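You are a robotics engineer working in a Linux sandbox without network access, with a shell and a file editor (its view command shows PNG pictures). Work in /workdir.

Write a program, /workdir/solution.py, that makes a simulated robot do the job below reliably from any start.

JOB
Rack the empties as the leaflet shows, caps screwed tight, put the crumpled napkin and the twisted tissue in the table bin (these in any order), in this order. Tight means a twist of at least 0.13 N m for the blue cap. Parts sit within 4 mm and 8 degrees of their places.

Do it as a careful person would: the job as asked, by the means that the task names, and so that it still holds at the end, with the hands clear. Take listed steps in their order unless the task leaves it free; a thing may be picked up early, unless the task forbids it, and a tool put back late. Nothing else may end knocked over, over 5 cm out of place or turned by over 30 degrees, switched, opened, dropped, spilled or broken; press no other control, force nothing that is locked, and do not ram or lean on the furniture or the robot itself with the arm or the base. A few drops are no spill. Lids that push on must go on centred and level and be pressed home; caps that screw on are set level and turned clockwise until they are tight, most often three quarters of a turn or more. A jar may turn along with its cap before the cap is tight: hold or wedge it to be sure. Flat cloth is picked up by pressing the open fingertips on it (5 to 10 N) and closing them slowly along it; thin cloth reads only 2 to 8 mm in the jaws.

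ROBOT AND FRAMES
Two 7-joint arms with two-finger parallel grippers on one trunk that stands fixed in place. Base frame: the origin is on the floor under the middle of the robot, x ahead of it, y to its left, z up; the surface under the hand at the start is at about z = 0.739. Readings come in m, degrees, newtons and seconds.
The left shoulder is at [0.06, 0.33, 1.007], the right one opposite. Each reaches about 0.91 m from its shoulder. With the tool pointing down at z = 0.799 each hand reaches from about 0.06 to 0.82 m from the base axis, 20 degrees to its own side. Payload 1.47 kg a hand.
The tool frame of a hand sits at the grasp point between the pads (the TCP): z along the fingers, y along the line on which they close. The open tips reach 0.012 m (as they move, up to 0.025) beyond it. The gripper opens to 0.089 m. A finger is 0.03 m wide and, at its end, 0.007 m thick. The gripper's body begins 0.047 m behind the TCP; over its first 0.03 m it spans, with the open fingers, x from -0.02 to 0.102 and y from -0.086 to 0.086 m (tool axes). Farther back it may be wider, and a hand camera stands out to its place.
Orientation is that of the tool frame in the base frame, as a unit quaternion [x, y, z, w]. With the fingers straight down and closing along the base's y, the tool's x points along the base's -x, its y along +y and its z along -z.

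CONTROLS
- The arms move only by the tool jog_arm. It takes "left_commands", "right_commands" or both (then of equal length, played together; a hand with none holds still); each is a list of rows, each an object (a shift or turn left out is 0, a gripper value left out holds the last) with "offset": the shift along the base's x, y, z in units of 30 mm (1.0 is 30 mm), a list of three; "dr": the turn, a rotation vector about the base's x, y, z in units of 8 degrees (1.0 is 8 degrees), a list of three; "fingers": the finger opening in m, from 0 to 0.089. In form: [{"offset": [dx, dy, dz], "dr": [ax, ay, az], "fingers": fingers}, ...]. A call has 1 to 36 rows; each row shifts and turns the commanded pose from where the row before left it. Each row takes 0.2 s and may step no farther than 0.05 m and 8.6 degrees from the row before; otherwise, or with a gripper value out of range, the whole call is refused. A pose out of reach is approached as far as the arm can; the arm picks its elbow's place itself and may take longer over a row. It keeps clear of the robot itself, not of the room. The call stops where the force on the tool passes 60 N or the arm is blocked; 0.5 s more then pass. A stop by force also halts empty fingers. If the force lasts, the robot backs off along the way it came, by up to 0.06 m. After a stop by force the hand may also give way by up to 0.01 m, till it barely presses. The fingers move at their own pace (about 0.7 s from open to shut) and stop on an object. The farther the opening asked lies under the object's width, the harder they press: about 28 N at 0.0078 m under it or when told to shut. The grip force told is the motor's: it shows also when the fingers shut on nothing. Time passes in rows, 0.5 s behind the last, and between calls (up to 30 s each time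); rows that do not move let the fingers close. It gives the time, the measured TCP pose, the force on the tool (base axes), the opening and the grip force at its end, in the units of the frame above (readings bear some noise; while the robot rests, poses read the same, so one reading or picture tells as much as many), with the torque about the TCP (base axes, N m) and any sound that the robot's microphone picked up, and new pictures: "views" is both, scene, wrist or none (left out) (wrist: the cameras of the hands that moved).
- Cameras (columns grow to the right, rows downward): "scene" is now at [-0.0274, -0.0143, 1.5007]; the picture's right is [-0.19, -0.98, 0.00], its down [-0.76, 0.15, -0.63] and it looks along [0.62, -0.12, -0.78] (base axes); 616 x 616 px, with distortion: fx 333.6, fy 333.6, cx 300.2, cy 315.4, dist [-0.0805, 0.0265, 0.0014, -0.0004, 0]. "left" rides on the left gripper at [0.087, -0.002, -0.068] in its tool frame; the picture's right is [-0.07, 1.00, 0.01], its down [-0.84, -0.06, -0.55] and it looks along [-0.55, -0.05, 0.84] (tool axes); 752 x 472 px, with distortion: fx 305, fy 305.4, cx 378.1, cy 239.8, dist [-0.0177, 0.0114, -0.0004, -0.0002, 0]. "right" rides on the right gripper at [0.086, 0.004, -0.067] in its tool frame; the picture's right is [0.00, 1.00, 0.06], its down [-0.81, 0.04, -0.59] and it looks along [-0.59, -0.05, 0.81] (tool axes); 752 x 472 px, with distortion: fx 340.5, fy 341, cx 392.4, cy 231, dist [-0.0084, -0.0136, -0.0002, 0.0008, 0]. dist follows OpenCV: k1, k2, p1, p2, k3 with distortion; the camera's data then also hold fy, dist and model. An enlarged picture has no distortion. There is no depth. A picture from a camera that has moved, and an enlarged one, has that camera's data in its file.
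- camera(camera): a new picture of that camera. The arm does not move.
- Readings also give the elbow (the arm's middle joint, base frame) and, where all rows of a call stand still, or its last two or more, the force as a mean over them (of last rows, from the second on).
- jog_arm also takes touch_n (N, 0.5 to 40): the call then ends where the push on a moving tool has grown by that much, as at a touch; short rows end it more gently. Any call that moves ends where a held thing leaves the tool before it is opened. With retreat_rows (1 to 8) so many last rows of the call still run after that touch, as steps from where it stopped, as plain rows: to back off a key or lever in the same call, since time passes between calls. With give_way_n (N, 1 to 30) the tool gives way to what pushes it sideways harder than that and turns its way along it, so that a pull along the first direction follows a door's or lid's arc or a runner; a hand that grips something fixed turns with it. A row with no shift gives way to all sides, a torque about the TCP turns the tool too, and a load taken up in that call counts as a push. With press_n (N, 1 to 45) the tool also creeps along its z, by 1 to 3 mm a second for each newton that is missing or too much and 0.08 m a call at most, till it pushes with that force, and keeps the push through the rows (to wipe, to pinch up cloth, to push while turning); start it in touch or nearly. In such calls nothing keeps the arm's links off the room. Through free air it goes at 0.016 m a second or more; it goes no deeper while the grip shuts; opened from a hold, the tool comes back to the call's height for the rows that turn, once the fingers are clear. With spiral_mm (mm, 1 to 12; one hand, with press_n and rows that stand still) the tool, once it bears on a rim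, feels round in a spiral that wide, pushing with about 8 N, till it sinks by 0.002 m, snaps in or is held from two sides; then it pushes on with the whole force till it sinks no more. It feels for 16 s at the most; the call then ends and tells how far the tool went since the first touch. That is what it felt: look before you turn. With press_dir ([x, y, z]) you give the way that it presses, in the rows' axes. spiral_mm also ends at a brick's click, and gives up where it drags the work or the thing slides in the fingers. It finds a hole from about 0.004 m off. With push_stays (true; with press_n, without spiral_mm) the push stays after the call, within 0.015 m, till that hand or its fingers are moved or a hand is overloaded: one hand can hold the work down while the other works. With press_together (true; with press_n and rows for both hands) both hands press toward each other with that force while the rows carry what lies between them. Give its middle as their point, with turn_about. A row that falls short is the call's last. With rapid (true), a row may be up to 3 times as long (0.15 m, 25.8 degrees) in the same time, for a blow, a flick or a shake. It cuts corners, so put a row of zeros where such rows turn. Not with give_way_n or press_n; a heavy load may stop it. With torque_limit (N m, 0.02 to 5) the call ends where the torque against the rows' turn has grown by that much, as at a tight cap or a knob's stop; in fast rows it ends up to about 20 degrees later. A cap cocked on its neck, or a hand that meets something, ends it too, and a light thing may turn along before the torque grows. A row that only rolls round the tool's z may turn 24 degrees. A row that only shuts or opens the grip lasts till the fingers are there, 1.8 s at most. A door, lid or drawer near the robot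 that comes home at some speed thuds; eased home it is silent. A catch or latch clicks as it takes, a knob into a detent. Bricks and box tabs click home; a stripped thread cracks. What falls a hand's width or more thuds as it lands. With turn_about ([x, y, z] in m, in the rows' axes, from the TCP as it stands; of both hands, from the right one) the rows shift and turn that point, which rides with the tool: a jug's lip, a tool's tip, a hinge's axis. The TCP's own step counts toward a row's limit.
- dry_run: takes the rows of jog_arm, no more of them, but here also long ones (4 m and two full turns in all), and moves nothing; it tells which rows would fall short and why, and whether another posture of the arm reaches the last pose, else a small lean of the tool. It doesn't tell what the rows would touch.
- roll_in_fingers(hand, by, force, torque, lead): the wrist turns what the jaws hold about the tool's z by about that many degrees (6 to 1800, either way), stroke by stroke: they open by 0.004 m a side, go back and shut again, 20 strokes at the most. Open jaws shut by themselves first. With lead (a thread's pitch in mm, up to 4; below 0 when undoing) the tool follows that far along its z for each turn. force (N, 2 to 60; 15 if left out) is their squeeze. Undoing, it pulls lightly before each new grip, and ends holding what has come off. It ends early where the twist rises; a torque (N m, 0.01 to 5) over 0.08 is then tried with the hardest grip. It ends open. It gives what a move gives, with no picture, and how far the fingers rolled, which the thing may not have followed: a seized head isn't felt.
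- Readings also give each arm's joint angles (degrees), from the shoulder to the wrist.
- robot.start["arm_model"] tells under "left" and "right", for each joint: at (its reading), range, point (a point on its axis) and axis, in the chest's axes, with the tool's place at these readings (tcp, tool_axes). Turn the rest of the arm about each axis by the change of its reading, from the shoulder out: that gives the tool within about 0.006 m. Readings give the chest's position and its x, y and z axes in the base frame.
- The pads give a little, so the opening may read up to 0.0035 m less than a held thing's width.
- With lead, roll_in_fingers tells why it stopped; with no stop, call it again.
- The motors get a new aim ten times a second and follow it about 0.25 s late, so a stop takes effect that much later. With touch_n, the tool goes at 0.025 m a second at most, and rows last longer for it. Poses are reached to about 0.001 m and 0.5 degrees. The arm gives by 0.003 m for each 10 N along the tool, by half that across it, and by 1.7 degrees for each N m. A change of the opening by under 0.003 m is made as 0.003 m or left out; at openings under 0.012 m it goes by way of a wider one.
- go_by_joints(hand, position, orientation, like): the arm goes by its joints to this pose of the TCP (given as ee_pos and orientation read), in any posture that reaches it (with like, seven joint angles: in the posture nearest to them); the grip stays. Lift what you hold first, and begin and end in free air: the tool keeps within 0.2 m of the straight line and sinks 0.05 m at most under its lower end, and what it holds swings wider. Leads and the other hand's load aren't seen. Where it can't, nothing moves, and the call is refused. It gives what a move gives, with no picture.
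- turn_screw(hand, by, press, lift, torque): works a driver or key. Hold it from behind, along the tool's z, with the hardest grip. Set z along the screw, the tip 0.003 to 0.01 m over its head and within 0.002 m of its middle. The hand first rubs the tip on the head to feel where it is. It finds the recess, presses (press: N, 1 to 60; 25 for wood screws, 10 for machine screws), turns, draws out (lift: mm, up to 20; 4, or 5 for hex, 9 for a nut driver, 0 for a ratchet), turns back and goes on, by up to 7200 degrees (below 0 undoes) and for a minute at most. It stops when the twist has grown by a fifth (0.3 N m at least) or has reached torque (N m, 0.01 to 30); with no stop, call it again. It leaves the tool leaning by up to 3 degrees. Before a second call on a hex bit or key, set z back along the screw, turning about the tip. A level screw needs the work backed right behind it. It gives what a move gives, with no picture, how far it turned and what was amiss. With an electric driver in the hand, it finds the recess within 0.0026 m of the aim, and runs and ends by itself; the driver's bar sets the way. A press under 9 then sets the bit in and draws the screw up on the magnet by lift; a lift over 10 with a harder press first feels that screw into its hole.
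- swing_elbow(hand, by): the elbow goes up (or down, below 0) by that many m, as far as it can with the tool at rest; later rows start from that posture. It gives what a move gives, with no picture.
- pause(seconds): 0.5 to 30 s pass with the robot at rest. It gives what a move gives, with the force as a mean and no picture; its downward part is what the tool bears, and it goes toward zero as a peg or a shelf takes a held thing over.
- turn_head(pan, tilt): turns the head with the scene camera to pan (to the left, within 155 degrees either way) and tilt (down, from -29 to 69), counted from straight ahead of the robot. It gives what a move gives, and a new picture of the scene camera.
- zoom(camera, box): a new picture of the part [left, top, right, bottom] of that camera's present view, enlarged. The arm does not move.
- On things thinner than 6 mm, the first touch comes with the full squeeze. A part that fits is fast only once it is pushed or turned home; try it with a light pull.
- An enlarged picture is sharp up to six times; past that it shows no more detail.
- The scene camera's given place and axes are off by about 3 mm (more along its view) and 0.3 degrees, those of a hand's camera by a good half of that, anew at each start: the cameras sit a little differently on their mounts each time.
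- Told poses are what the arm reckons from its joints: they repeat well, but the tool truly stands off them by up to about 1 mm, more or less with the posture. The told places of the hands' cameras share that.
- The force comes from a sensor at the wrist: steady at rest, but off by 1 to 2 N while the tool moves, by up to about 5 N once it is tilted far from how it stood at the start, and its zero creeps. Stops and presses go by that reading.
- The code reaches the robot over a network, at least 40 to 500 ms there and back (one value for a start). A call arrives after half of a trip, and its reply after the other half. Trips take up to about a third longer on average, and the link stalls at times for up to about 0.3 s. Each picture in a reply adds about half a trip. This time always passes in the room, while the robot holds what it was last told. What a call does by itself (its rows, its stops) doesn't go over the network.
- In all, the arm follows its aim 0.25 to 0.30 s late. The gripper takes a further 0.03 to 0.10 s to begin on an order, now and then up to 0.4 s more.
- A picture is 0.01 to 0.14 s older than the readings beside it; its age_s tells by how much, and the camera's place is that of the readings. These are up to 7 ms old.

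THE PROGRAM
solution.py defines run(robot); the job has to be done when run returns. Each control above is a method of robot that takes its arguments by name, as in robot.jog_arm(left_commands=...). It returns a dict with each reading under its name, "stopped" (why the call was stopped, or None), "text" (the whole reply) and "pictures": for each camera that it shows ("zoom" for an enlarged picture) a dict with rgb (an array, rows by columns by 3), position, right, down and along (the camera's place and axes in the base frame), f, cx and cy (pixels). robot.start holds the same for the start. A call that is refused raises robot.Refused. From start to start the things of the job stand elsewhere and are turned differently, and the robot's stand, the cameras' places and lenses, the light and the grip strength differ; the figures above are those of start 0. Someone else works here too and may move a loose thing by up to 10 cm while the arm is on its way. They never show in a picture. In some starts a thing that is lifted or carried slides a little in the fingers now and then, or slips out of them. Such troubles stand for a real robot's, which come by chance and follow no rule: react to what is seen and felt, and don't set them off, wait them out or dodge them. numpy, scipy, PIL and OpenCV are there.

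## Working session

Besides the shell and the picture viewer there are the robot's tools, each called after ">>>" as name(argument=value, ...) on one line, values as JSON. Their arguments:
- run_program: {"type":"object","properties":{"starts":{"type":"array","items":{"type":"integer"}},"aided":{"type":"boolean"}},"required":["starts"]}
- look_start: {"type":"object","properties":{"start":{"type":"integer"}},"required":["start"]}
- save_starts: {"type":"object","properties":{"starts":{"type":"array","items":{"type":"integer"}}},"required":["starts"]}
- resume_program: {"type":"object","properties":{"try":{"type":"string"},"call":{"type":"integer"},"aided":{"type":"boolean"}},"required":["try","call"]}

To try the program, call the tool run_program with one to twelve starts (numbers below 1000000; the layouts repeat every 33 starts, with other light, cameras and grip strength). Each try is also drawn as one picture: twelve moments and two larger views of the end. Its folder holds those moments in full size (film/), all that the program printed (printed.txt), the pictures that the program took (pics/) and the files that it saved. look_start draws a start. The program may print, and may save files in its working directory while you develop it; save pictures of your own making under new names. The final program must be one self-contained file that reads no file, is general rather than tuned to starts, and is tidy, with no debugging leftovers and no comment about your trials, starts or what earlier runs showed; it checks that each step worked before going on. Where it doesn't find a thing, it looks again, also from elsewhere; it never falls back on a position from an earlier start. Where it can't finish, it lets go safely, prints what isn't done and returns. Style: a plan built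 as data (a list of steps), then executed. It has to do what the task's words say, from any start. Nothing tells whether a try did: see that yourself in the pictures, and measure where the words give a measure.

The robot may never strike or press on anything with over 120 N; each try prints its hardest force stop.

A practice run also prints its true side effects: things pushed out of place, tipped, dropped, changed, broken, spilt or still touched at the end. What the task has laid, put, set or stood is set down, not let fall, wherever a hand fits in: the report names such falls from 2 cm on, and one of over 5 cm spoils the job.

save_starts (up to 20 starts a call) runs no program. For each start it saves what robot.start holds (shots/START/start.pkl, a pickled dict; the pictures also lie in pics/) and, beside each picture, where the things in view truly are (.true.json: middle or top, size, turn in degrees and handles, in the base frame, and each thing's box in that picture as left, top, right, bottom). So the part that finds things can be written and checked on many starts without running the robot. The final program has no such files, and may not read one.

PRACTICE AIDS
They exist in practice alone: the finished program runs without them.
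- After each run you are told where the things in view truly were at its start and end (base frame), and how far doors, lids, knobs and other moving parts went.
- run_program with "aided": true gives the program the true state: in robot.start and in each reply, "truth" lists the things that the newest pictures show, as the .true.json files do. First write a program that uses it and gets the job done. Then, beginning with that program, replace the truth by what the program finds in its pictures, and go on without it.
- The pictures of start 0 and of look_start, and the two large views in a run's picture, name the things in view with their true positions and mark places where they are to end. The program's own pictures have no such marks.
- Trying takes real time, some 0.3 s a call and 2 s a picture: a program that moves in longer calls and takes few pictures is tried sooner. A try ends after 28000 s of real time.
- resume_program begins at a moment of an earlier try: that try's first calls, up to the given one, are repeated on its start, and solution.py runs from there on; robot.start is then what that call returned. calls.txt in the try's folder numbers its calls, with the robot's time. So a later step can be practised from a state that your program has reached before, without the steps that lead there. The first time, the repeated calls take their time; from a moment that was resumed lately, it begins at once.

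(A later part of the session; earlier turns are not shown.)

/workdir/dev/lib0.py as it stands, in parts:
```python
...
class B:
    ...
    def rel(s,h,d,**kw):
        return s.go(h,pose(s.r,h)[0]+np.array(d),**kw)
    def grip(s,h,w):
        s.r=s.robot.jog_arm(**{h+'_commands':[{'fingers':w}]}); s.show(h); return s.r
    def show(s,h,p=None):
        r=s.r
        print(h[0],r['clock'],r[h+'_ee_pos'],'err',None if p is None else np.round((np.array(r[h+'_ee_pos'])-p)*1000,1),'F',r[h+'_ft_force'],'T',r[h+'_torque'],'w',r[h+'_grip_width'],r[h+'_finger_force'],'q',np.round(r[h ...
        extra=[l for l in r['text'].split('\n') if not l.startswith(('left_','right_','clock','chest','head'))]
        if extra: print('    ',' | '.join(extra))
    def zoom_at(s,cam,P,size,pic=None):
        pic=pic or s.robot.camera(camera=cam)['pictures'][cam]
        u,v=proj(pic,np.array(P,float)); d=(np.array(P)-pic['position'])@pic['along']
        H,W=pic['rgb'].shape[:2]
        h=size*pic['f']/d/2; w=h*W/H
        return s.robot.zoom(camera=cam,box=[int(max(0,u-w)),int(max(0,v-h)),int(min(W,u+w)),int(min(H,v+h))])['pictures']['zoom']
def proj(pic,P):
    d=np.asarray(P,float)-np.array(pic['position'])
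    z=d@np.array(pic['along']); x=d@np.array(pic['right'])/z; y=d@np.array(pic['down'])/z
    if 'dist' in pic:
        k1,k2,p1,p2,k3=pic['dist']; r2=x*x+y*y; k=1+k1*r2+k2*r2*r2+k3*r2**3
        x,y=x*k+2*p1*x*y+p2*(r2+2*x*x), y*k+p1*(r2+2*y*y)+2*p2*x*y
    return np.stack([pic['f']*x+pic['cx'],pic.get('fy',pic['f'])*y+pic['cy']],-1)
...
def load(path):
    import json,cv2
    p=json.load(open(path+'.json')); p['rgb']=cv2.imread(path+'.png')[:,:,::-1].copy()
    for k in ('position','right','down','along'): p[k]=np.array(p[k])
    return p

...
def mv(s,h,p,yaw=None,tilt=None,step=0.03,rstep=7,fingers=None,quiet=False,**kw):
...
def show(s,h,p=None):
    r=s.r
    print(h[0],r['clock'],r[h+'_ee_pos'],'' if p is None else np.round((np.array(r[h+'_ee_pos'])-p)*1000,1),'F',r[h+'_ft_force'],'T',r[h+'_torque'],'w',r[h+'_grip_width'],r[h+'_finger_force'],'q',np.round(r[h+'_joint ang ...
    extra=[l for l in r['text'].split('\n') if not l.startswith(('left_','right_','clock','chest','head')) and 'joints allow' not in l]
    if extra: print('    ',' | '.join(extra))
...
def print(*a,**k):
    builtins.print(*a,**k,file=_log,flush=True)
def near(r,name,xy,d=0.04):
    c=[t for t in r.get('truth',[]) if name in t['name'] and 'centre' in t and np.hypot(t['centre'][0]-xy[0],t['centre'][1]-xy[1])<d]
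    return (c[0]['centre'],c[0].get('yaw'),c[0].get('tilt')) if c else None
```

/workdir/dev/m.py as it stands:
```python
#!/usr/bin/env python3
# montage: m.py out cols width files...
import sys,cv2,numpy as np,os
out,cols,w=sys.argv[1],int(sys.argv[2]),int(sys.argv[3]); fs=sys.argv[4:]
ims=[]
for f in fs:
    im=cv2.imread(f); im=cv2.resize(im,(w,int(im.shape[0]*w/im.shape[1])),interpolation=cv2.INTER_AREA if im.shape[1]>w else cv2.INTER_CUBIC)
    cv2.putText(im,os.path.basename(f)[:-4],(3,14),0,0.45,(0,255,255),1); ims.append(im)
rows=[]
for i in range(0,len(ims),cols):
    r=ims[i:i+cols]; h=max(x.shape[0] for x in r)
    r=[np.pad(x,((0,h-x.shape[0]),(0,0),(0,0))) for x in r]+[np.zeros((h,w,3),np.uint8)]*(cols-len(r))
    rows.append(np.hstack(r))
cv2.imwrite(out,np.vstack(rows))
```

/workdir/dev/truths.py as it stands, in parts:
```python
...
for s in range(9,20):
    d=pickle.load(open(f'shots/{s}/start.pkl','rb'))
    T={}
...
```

View /workdir/out/a.png

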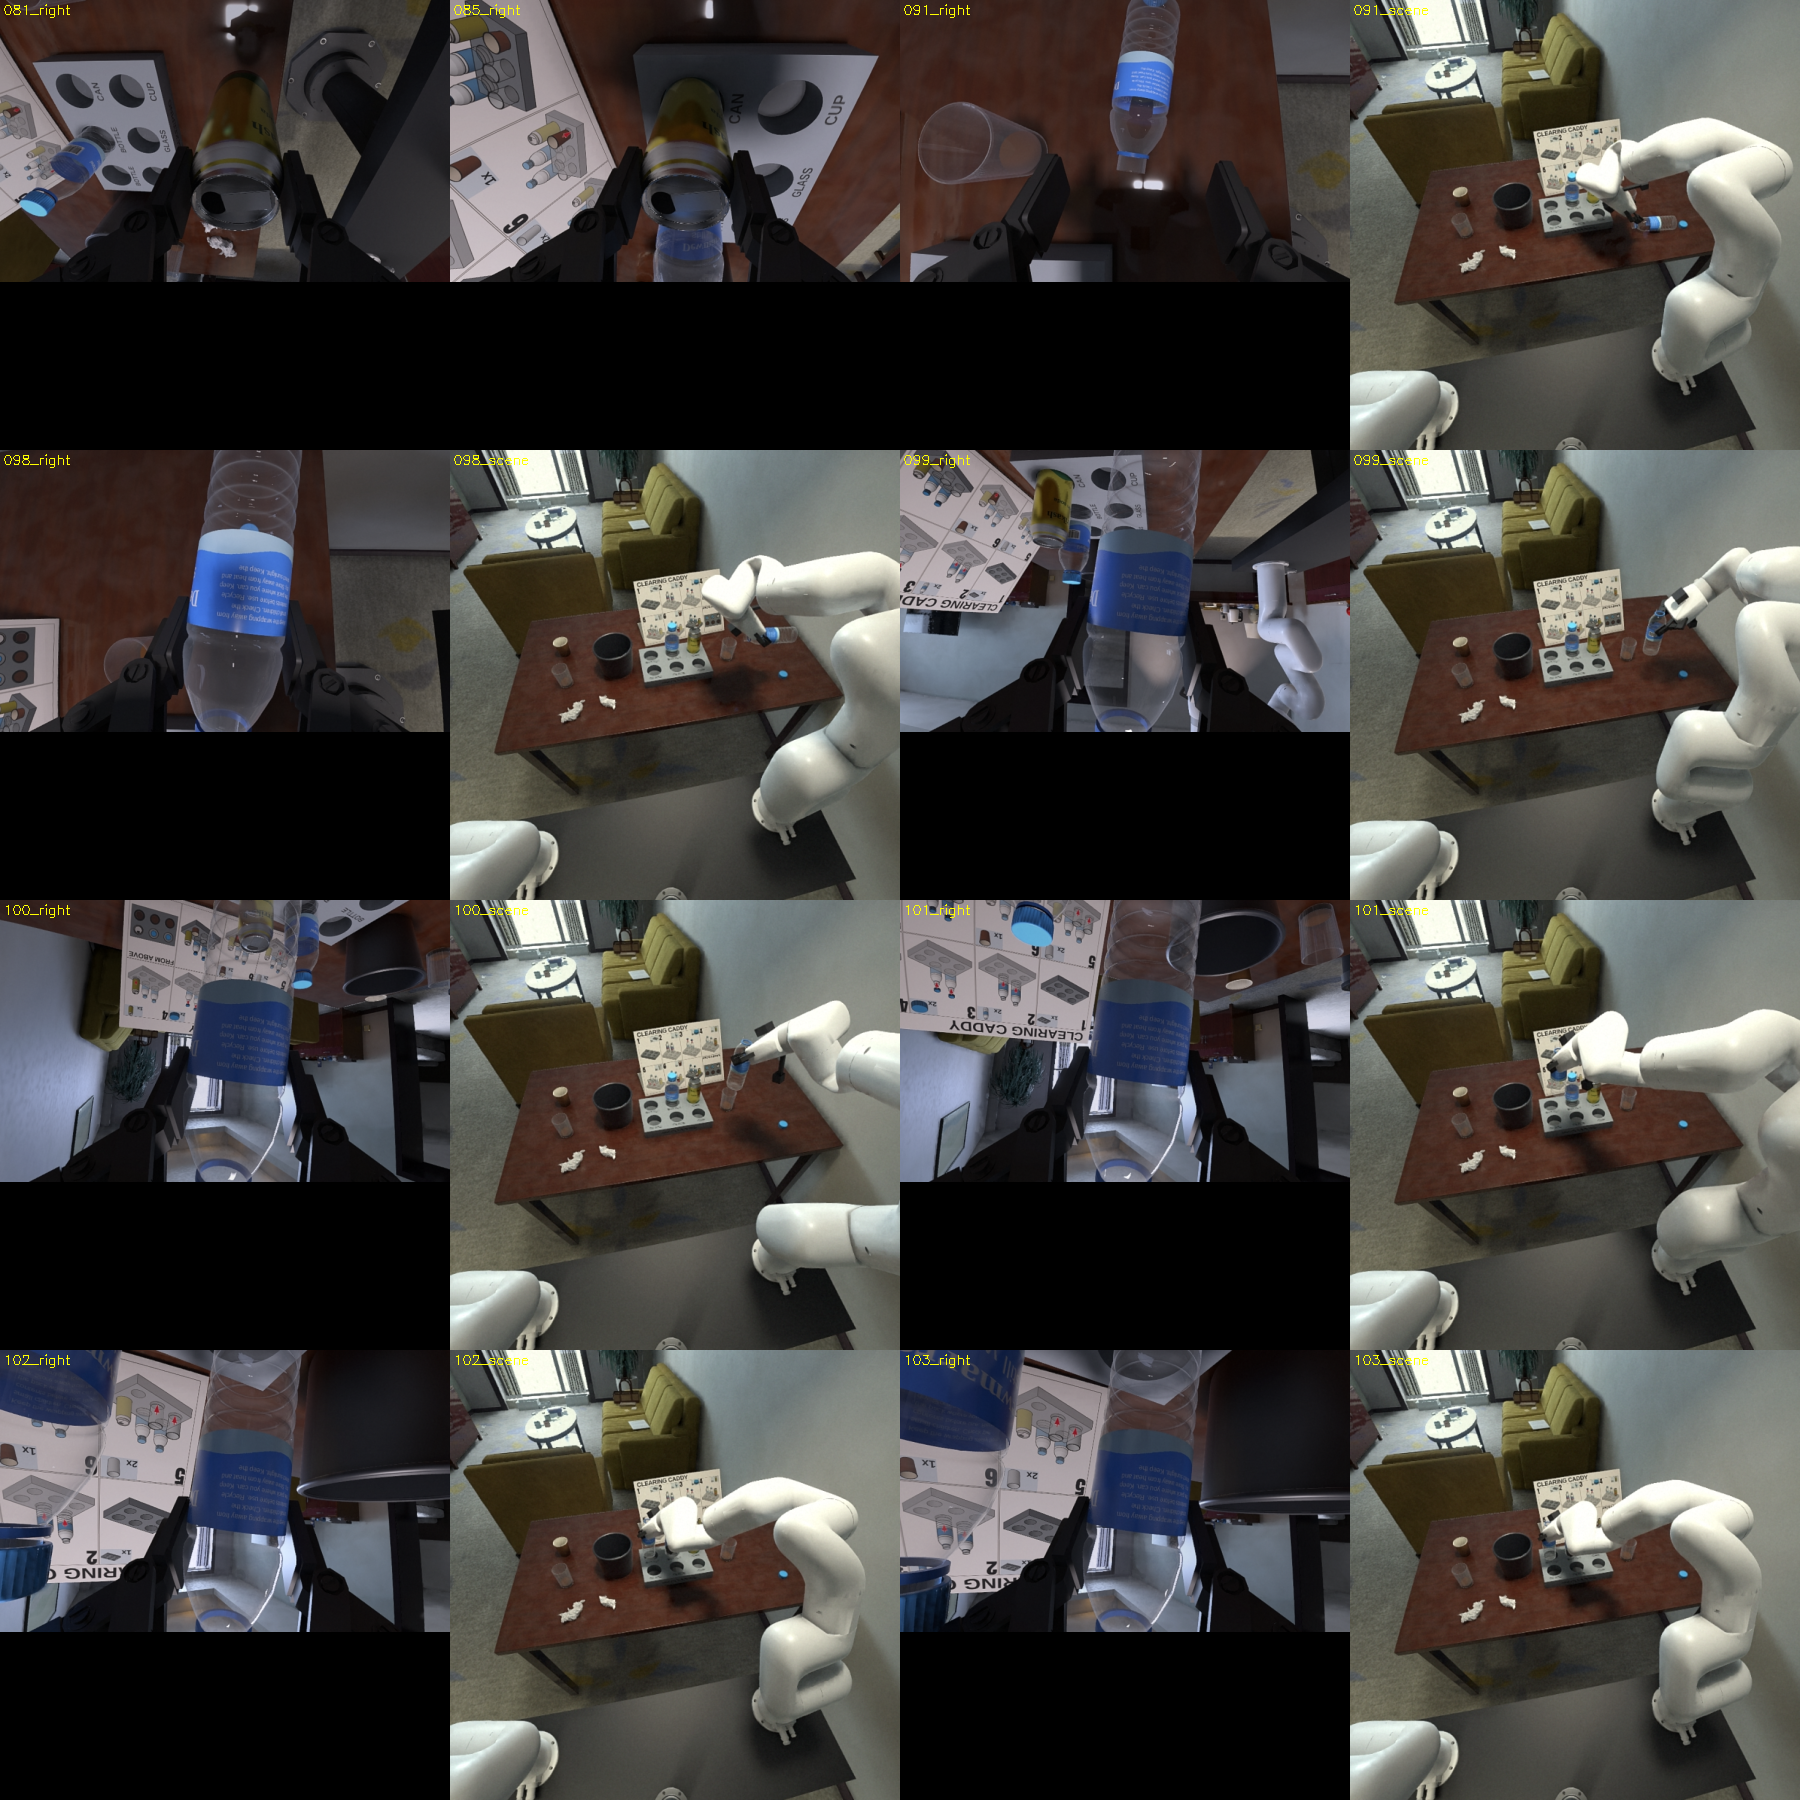

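```bash
cd /workdir
cat > solution.py <<'EOF'
import sys; sys.path.insert(0,'/workdir/dev')
from lib0 import *
def run(robot):
    b=B(robot); h='left'; Z=0.7392
    c=np.array([0.649,-0.161]); a=np.radians(-89); U=np.array([np.cos(a),np.sin(a)]); V=np.array([-np.sin(a),np.cos(a)])
    hole=lambda i,j: c+1.007*(0.09*i*U+(0.045 if j else -0.038)*V)
    b.mv('right',[0.33,-0.38,1.22],90,quiet=True)
    P=[0.643,0.282]
    b.mv(h,[0.5,0.28,1.05],0,quiet=True); b.r=robot.swing_elbow(hand=h,by=0.2); b.show(h)
    b.mv(h,[*P,Z+0.14],fingers=0.08,views='wrist')
    b.mv(h,[*P,Z+0.085],touch_n=4)
    for w in (0.059,0.056,0.053): b.grip(h,w)
    b.rel(h,[0,0,0.2],views='wrist'); H=hole(-1,0); print(near(b.r,'tumbler',P))
    b.mv(h,[*H,Z+0.28]); b.mv(h,[*H,Z+0.14],views='wrist'); b.mv(h,[*H,Z+0.08],touch_n=4,step=0.004); 
    b.grip(h,0.07); b.rel(h,[0,0,0.2],views='wrist'); print(near(b.r,'tumbler',H))
    P=[0.818,0.302]
    b.mv(h,[0.75,0.3,Z+0.25],0,25,fingers=0.08); b.mv(h,[*P,Z+0.13],views='wrist');b.mv(h,[*P,Z+0.07],touch_n=4)
    for w in (0.059,0.056,0.053): b.grip(h,w)
    b.rel(h,[0,0,0.22],views='wrist'); H=hole(1,0); print(near(b.r,'cup',P))
    b.mv(h,[*H,Z+0.28],-60); b.mv(h,[*H,Z+0.13],views='wrist'); b.mv(h,[*H,Z+0.06],touch_n=4,step=0.004); 
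    b.grip(h,0.07); b.rel(h,[0,0,0.2],views='wrist'); print(near(b.r,'cup',H))
    for P,yaw,w in (([0.492,0.243],-43,0.07),([0.513,0.12],48,0.06)):
        b.mv(h,[*P,Z+0.25],yaw,0,fingers=w); b.mv(h,[*P,Z+0.08],views='wrist'); b.mv(h,[*P,Z+0.015],touch_n=3)
        b.rel(h,[0,0,0.008])
        for w in (0.03,0.02,0.012,0.0): b.grip(h,w)
        b.rel(h,[0,0,0.22],views='both'); 
        b.mv(h,[0.687,0.074,Z+0.25],0,views='wrist'); b.mv(h,[0.687,0.074,Z+0.127-0.04],touch_n=3,views='both')
        b.grip(h,0.045); b.rel(h,[0,0,0.15],views='wrist'); print([t for t in b.r['truth'] if 'corners' in t])
EOF
```

```text
(no output)
```

>>> run_program(starts=[0], aided=true)

```text
start 0: the program ran to its end; ended at 125 s after 53 calls; force stops 0; side effects: none; picture: runs/010_start0/film.png
truly, at the start (base frame, m): drained bottle middle [0.659, -0.593, 0.826], turned -93.0 degrees; drained bottle middle [0.528, -0.457, 0.765], turned 178.0 degrees; drained can middle [0.439, -0.288, 0.807], turned -79.0 degrees; used tumbler middle [0.643, 0.282, 0.784], turned 72.0 degrees; used tumbler middle [0.659, -0.391, 0.784], turned 79.0 degrees; paper cup middle [0.818, 0.302, 0.776], turned 97.0 degrees; blue cap middle [0.513, -0.587, 0.747], turned 82.0 degrees; blue cap middle [0.474, -0.07, 0.747], turned -14.0 degrees; crumpled napkin middle [0.488, 0.242, 0.753]; twisted tissue middle [0.511, 0.12, 0.751]; table bin middle [0.687, 0.074, 0.803], turned 106.0 degrees; clearing caddy middle [0.649, -0.161, 0.759], turned -89.0 degrees
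truly, at the end (base frame, m): drained bottle middle [0.659, -0.593, 0.826], turned -93.0 degrees; drained bottle middle [0.528, -0.457, 0.765], turned 178.0 degrees; drained can middle [0.439, -0.288, 0.807], turned -79.0 degrees; used tumbler middle [0.61, -0.071, 0.79], turned 90.0 degrees; used tumbler middle [0.659, -0.391, 0.784], turned 79.0 degrees; paper cup middle [0.613, -0.252, 0.782], turned 42.0 degrees; blue cap middle [0.513, -0.587, 0.747], turned 82.0 degrees; blue cap middle [0.474, -0.07, 0.747], turned -14.0 degrees; crumpled napkin middle [0.658, 0.049, 0.756]; table bin top [0.687, 0.074, 0.745], turned 106.0 degrees; twisted tissue middle [0.678, 0.071, 0.755]; table bin middle [0.687, 0.074, 0.803], turned 106.0 degrees; clearing caddy middle [0.649, -0.161, 0.759], turned -89.0 degrees; leaflet middle [0.899, -0.24, 0.862], turned -84.0 degrees
```

```bash
cd /workdir; dev/last 200; dev/m.py out/a.png 4 450 $(ls $(ls -d runs/* | tail -1)/pics/*left.png | tail -n 18)
```

```text
/workdir/runs/010_start0
l 15.7 [0.5, 0.2794, 1.0511]  F [0.2, 0.1, 0.1] T [-0.02, 0.03, 0.01] w 0.0887 0.1 q [8, -7, -2, 111, 0, 76, 6] 
     left hand out of reach, approached as far as the arm can: row 1
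l 18.1 [0.6434, 0.2821, 0.8785] [ 0.4  0.1 -0.7] F [-0.1, 0.2, -0.4] T [-0.02, -0.02, 0.0] w 0.08 0.0 q [7, 27, -2, 96, 1, 57, 4] 
l 20.9 [0.6422, 0.2816, 0.8246] [-0.8 -0.4  0.4] F [-0.1, -0.1, 0.1] T [0.0, -0.02, 0.0] w 0.08 0.1 q [6, 31, -2, 99, 2, 50, 4] 
l 21.9 [0.6422, 0.2816, 0.8246]  F [-0.1, -0.1, 0.0] T [0.0, -0.01, 0.01] w 0.0587 0.2 q [6, 31, -2, 99, 2, 50, 4] 
l 23.2 [0.6423, 0.2816, 0.8247]  F [-0.2, 0.2, 0.1] T [-0.03, -0.02, -0.01] w 0.0573 18.6 q [6, 31, -2, 99, 2, 50, 4] 
l 24.1 [0.6423, 0.2816, 0.8247]  F [-0.2, 0.1, 0.2] T [-0.02, -0.02, 0.0] w 0.0573 18.0 q [6, 31, -2, 99, 2, 50, 4] 
l 26.2 [0.6424, 0.2811, 1.0251] [ 0.1 -0.5  0.4] F [-0.4, 0.6, -1.8] T [-0.09, -0.05, 0.01] w 0.0573 18.2 q [6, 22, -2, 79, 1, 79, 4] 
([0.643, 0.282, 0.984], 72.0, 0)
l 29.3 [0.6084, -0.0597, 1.0178] [-0.8 11.4 -1.4] F [-0.3, 0.3, -1.8] T [-0.05, -0.04, -0.01] w 0.0573 17.7 q [34, 52, 5, 30, -4, 97, 36] 
     left hand out of reach, approached as far as the arm can: row 12 (row 12: the arm is stretched; short by 0.011 m and 0.0 degrees)
l 31.1 [0.6099, -0.0703, 0.8797] [0.7 0.8 0.5] F [-0.3, 0.1, -1.6] T [-0.01, -0.03, 0.01] w 0.0573 18.2 q [36, 49, 1, 60, -1, 72, 37] 
l 33.6 [0.6094, -0.0709, 0.8535] [ 0.2  0.2 34.3] F [-0.1, 0.2, -0.2] T [-0.08, -0.02, 0.0] w 0.0573 18.6 q [36, 50, 1, 62, -1, 68, 37] stopped in row 10 (left hand): the force on the tool changed by 
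l 34.6 [0.6094, -0.0708, 0.8536]  F [0.2, 0.2, 0.1] T [-0.04, 0.03, 0.0] w 0.0695 0.0 q [35, 49, 1, 63, -1, 67, 36] 
l 36.4 [0.6081, -0.07, 1.0053] [ -1.3   0.8 -48.3] F [0.0, 0.4, 0.3] T [-0.06, -0.01, 0.01] w 0.0695 0.1 q [36, 59, 1, 21, -1, 100, 36] 
     left hand out of reach, approached as far as the arm can: row 6 (row 6: the arm is stretched; short by 0.02 m and 0.0 degrees)
([0.61, -0.071, 0.79], 90.0, 0)
l 39.9 [0.7497, 0.2992, 0.9887] [-0.3 -0.8 -0.5] F [-0.2, -0.4, 0.4] T [0.05, -0.02, 0.02] w 0.0795 0.1 q [8, 26, -6, 88, 2, 41, 2] 
l 42.3 [0.8186, 0.3027, 0.8709] [0.6 0.7 1.7] F [0.6, 0.4, 0.3] T [-0.05, 0.08, -0.03] w 0.0795 0.0 q [6, 47, -5, 73, 3, 35, 1] 
l 45.4 [0.8176, 0.3025, 0.8082] [-0.4  0.5 -1. ] F [0.1, 0.0, 0.3] T [-0.01, 0.03, -0.01] w 0.0795 0.1 q [5, 53, -4, 74, 4, 29, 1] 
l 47.2 [0.8178, 0.3025, 0.8072]  F [0.2, 0.3, 0.3] T [-0.03, 0.05, -0.03] w 0.0587 0.0 q [5, 53, -4, 74, 4, 29, 1] 
l 48.6 [0.8179, 0.3025, 0.8074]  F [0.2, 0.3, 0.6] T [-0.04, 0.03, -0.03] w 0.056 1.1 q [5, 53, -4, 74, 4, 29, 1] 
l 49.6 [0.8179, 0.3023, 0.8079]  F [0.4, 0.3, 1.4] T [-0.04, 0.03, -0.03] w 0.0532 0.9 q [5, 53, -4, 74, 4, 29, 1] 
l 51.8 [0.817, 0.3027, 1.0254] [-0.9  0.4 -2.5] F [-0.2, 0.3, -0.6] T [-0.04, -0.07, -0.03] w 0.0532 0.2 q [5, 42, -4, 56, 3, 57, 2] 
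([0.818, 0.304, 0.993], 98.0, 0)
l 57.1 [0.6245, -0.2169, 1.022] [12.2 35.4  2.8] F [0.2, 0.3, 0.4] T [-0.02, 0.03, -0.03] w 0.0532 0.1 q [40, 62, 12, 22, -6, 72, -12] 
     left hand out of reach, approached as far as the arm can: row 19 (row 19: the arm is stretched; short by 0.007 m and 1.0 degrees)
l 59.0 [0.6135, -0.2517, 0.8684] [ 1.2  0.6 -0.8] F [-0.4, 0.5, 0.0] T [-0.03, -0.04, -0.01] w 0.0532 0.6 q [42, 62, 8, 48, -2, 46, -11] 
l 63.2 [0.6126, -0.253, 0.8119] [ 0.3 -0.7 12.7] F [-0.1, 0.8, 0.2] T [-0.08, -0.01, -0.02] w 0.0532 0.6 q [42, 66, 8, 50, -2, 40, -12] stopped in row 18 (left hand): the force on the tool changed by 
l 65.0 [0.6114, -0.2529, 0.8119]  F [0.2, 0.4, 0.3] T [-0.03, 0.02, -0.02] w 0.07 0.1 q [42, 65, 8, 50, -2, 40, -11] 
l 66.8 [0.6102, -0.2509, 0.9766] [ -1.2   2.  -35.3] F [0.0, 0.1, 0.1] T [0.0, 0.0, -0.01] w 0.07 0.1 q [44, 65, 7, 24, -2, 67, -11] 
     left hand out of reach, approached as far as the arm can: row 6 (row 6: the arm is stretched; short by 0.006 m and 0.0 degrees)
([0.613, -0.252, 0.782], 42.0, 0)
l 71.0 [0.4909, 0.2433, 0.9884] [-1.1  0.3 -0.8] F [-0.5, 0.5, 0.1] T [-0.08, -0.08, 0.0] w 0.07 0.0 q [17, -6, -5, 120, 0, 66, -31] 
l 72.8 [0.493, 0.2434, 0.8198] [1.  0.4 0.6] F [0.5, 0.2, 0.1] T [-0.04, 0.05, 0.02] w 0.07 0.0 q [16, 8, -5, 134, 1, 38, -32] 
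l 76.2 [0.4916, 0.2429, 0.7577] [-0.4 -0.1  3.5] F [-0.4, 0.1, 0.9] T [-0.01, 0.0, -0.01] w 0.07 0.3 q [15, 17, -4, 135, 2, 28, -33] stopped in row 3 (left hand): the force on the tool changed by as m
l 77.0 [0.4918, 0.2427, 0.7655] [ 0.2 -0.2 -0.2] F [0.0, 0.4, -0.4] T [-0.07, -0.01, 0.0] w 0.07 0.1 q [15, 16, -4, 135, 2, 29, -33] 
l 78.2 [0.4918, 0.2426, 0.7658]  F [-0.1, 0.5, 0.2] T [-0.08, -0.02, -0.01] w 0.0305 0.5 q [15, 16, -4, 135, 2, 29, -33] 
l 79.2 [0.4921, 0.2425, 0.7663]  F [0.0, 0.5, 0.6] T [-0.1, -0.01, -0.01] w 0.022 6.3 q [15, 16, -4, 135, 2, 29, -33] 
l 80.0 [0.4923, 0.2423, 0.7668]  F [-0.2, 0.4, 2.7] T [-0.12, -0.03, 0.0] w 0.0165 14.5 q [15, 16, -4, 135, 2, 29, -33] 
l 81.4 [0.4923, 0.2424, 0.768]  F [0.4, -0.2, 4.5] T [-0.12, 0.07, 0.01] w 0.0107 23.7 q [15, 16, -4, 135, 2, 29, -33] 
l 83.6 [0.4913, 0.2425, 0.9857] [-1.   0.1 -2.3] F [0.4, 0.4, -0.5] T [-0.1, 0.05, 0.0] w 0.0105 22.9 q [15, -6, -4, 121, 0, 66, -31] 
l 86.8 [0.6867, 0.0745, 0.9896] [-0.3  0.5  0.4] F [0.4, 0.4, 0.6] T [-0.07, 0.06, 0.0] w 0.0105 23.1 q [23, 51, -2, 38, 1, 91, 22] 
l 94.0 [0.6875, 0.0746, 0.8266] [0.5 0.6 0.4] F [0.0, 0.3, 0.5] T [-0.05, -0.01, 0.0] w 0.0105 22.8 q [23, 50, -2, 65, 2, 64, 21] 
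l 96.1 [0.6872, 0.0735, 0.8257]  F [0.0, 0.1, 0.3] T [-0.01, 0.0, 0.0] w 0.0445 0.1 q [23, 51, -2, 65, 2, 64, 22] 
l 98.0 [0.6878, 0.0744, 0.9765] [0.6 0.9 0.8] F [-0.1, 0.0, 0.1] T [-0.02, -0.02, 0.0] w 0.0445 0.2 q [23, 49, -2, 43, 1, 88, 22] 
[{'name': 'crumpled napkin', 'centre': [0.658, 0.049, 0.756], 'corners': [[0.689, 0.024, 0.756], [0.643, 0.076, 0.759], [0.63, 0.061, 0.759], [0.681, 0.017, 0.754]], 'top_z': 0.773}, {'name': 'twisted
l 100.2 [0.512, 0.1194, 0.9883] [-1.  -0.6 -0.9] F [0.3, 0.1, 0.0] T [-0.05, 0.04, 0.0] w 0.0595 0.0 q [32, 5, -7, 108, 1, 68, 72] 
l 102.0 [0.5142, 0.1201, 0.8197] [1.2 0.1 0.5] F [0.3, 0.5, 0.4] T [-0.09, 0.02, 0.0] w 0.0595 0.1 q [34, 18, -9, 121, 4, 42, 70] 
l 105.4 [0.5125, 0.1194, 0.76] [-0.5 -0.6  5.8] F [0.2, 0.2, 0.9] T [-0.04, 0.01, 0.0] w 0.0595 0.1 q [33, 25, -8, 122, 6, 34, 69] stopped in row 3 (left hand): the force on the tool changed by as muc
l 106.2 [0.5127, 0.1204, 0.7683] [0.2 1.  0.3] F [0.3, 1.0, 0.0] T [-0.16, 0.06, 0.0] w 0.0595 0.0 q [33, 24, -8, 122, 6, 34, 69] 
l 107.4 [0.5128, 0.1205, 0.7682]  F [0.3, 1.1, 0.1] T [-0.17, 0.06, 0.0] w 0.0295 0.0 q [33, 24, -8, 122, 6, 34, 69] 
l 108.4 [0.5128, 0.1204, 0.7686]  F [0.2, 0.7, 0.7] T [-0.12, 0.05, 0.0] w 0.0208 3.6 q [33, 24, -8, 122, 6, 34, 69] 
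l 109.4 [0.5134, 0.1198, 0.7695]  F [-0.5, 0.6, 4.0] T [-0.1, 0.06, 0.01] w 0.0147 11.5 q [33, 24, -8, 122, 6, 35, 69] 
l 110.7 [0.5133, 0.1191, 0.7717]  F [-0.5, 0.7, 6.6] T [-0.05, 0.06, -0.01] w 0.0085 22.5 q [33, 24, -8, 122, 6, 35, 69] 
l 112.9 [0.5123, 0.1206, 0.987] [-1.   1.5 -4.7] F [0.2, 0.1, -0.1] T [-0.02, 0.02, -0.01] w 0.008 21.7 q [33, 5, -9, 108, 1, 68, 72] 
l 115.0 [0.6881, 0.0736, 0.9919] [ 1.1 -0.4  2.7] F [0.0, -0.2, 1.8] T [0.0, 0.0, 0.01] w 0.008 21.4 q [23, 52, -3, 35, 2, 93, 21] 
l 122.2 [0.6867, 0.0737, 0.8245] [-0.3 -0.3 -1.7] F [0.1, 0.2, 0.3] T [-0.04, 0.0, 0.01] w 0.008 21.3 q [24, 51, -3, 65, 2, 64, 21] 
l 123.5 [0.6864, 0.0738, 0.8241]  F [-0.1, -0.1, 0.0] T [0.0, -0.01, 0.0] w 0.0447 0.0 q [24, 51, -3, 66, 2, 64, 21] 
l 125.3 [0.6865, 0.0738, 0.9749] [0.1 0.  0.8] F [0.6, 0.2, 0.1] T [-0.06, 0.09, 0.01] w 0.0447 0.1 q [23, 49, -2, 44, 2, 88, 22] 
[{'name': 'crumpled napkin', 'centre': [0.658, 0.049, 0.756], 'corners': [[0.689, 0.026, 0.756], [0.642, 0.076, 0.759], [0.63, 0.06, 0.759], [0.682, 0.018, 0.754]], 'top_z': 0.773}, {'name': 'twisted 
```

View /workdir/out/a.png

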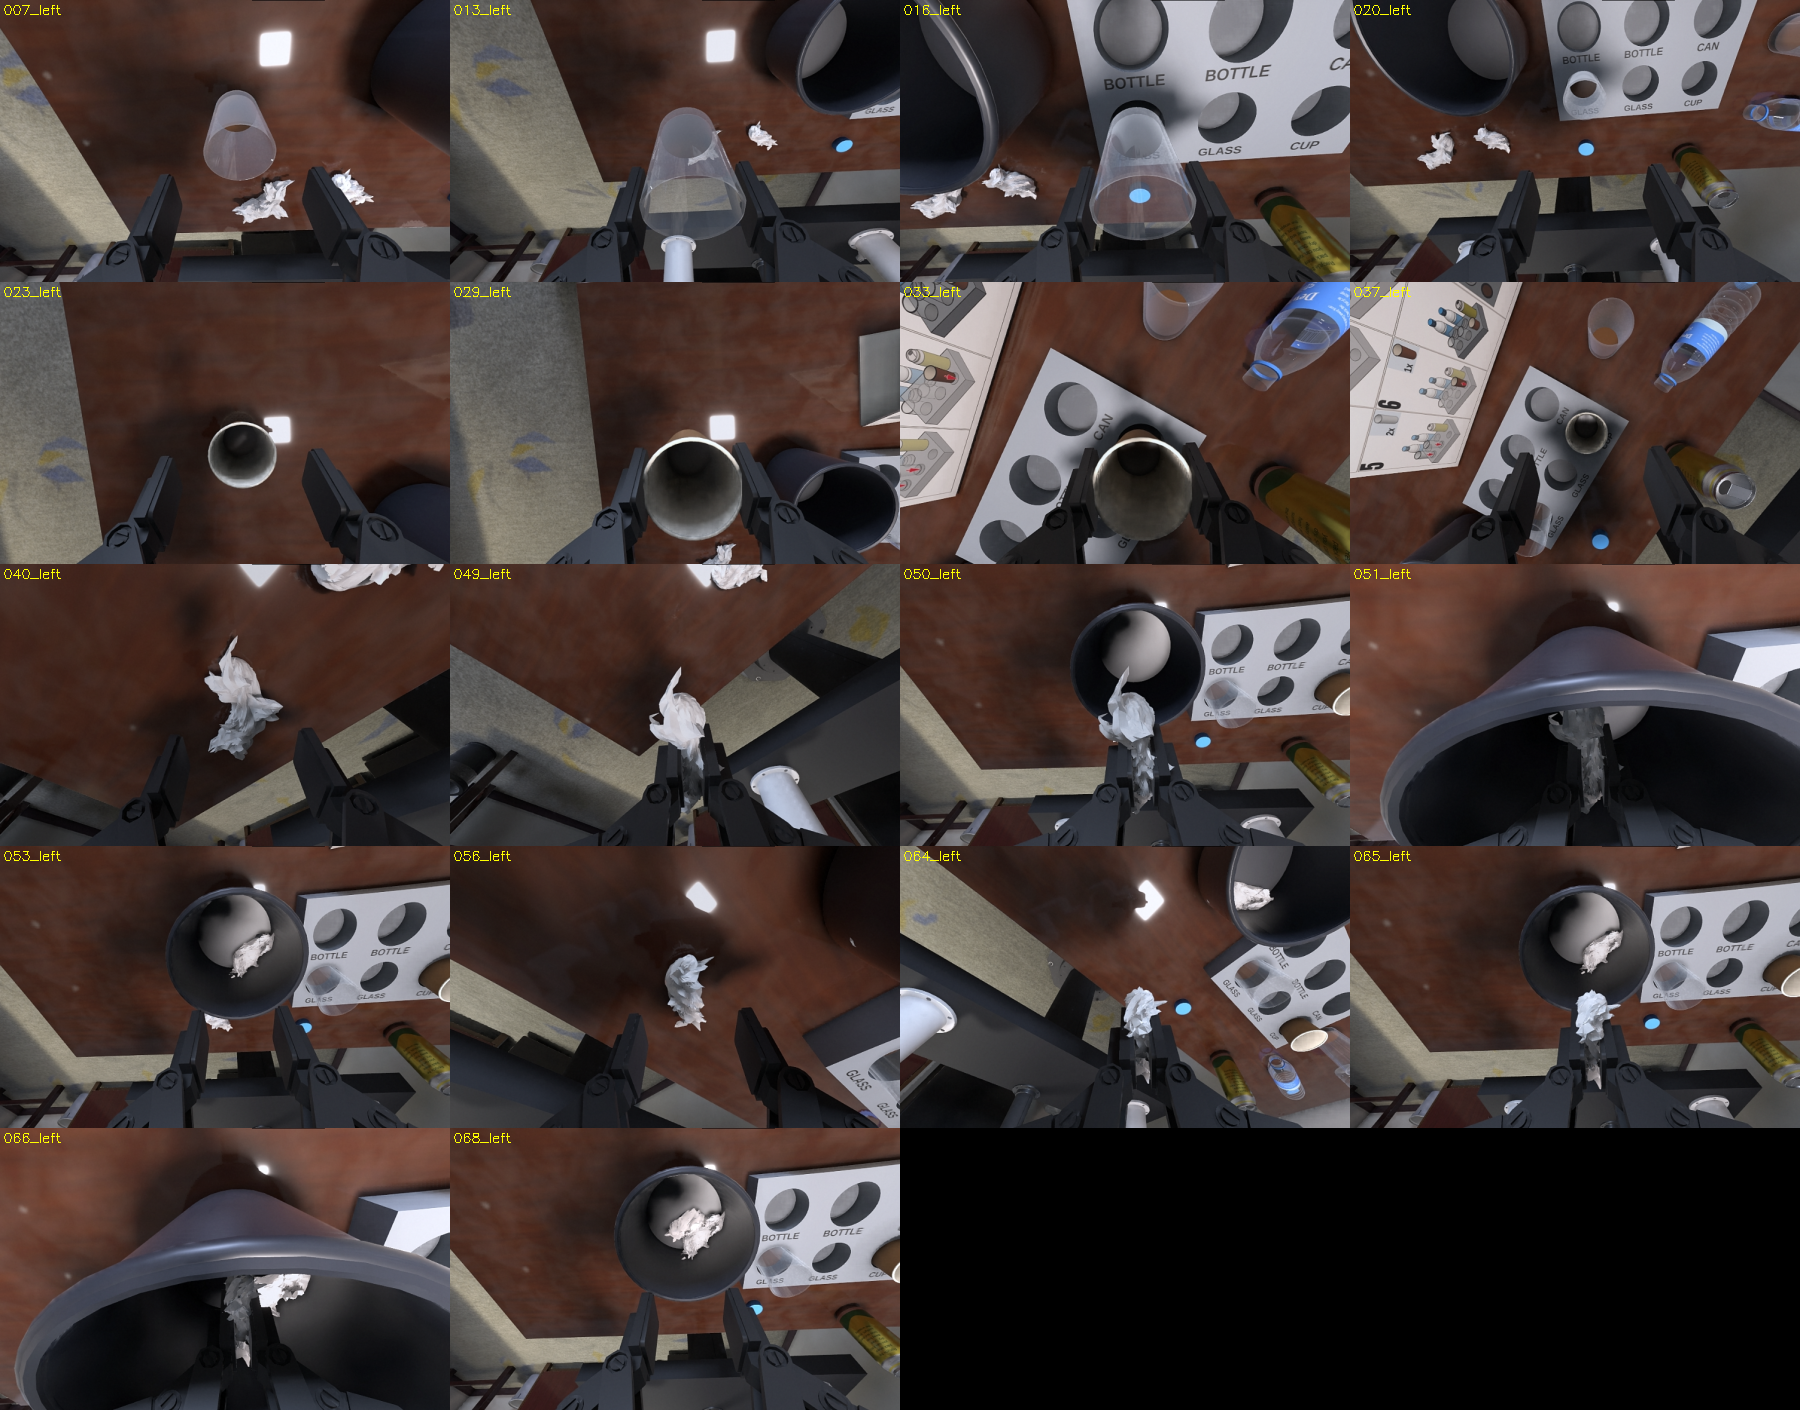

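```bash
cd /workdir
cat > dev/rect.py <<'EOF'
import sys; sys.path.insert(0,'/workdir/dev')
from lib0 import *; import cv2
ims=[]
for s in range(20):
    pic=pickle.load(open(f'shots/{s}/start.pkl','rb'))['pictures']['scene']
    X,Y=np.meshgrid(np.arange(1.4,0.1,-0.005),np.arange(1.0,-1.1,-0.005),indexing='ij')
    uv=proj(pic,np.stack([X,Y,0*X+0.74],-1)).astype(np.float32)
    im=cv2.remap(pic['rgb'],uv[...,0],uv[...,1],cv2.INTER_LINEAR)
    im=(255*(im/255.)**0.7).astype(np.uint8)
    for x in (0.5,1.0): cv2.line(im,(0,int((1.4-x)*200)),(420,int((1.4-x)*200)),(0,255,0),1)
    for y in (-0.5,0,0.5): cv2.line(im,(int((1-y)*200),0),(int((1-y)*200),260),(0,255,0),1)
    cv2.putText(im,str(s),(5,20),0,0.7,(255,255,0),2); ims.append(im)
cv2.imwrite('out/a.png',np.vstack([np.hstack(ims[i:i+4]) for i in range(0,20,4)])[:,:,::-1])
EOF
python3 dev/rect.py
```

```text
(no output)
```

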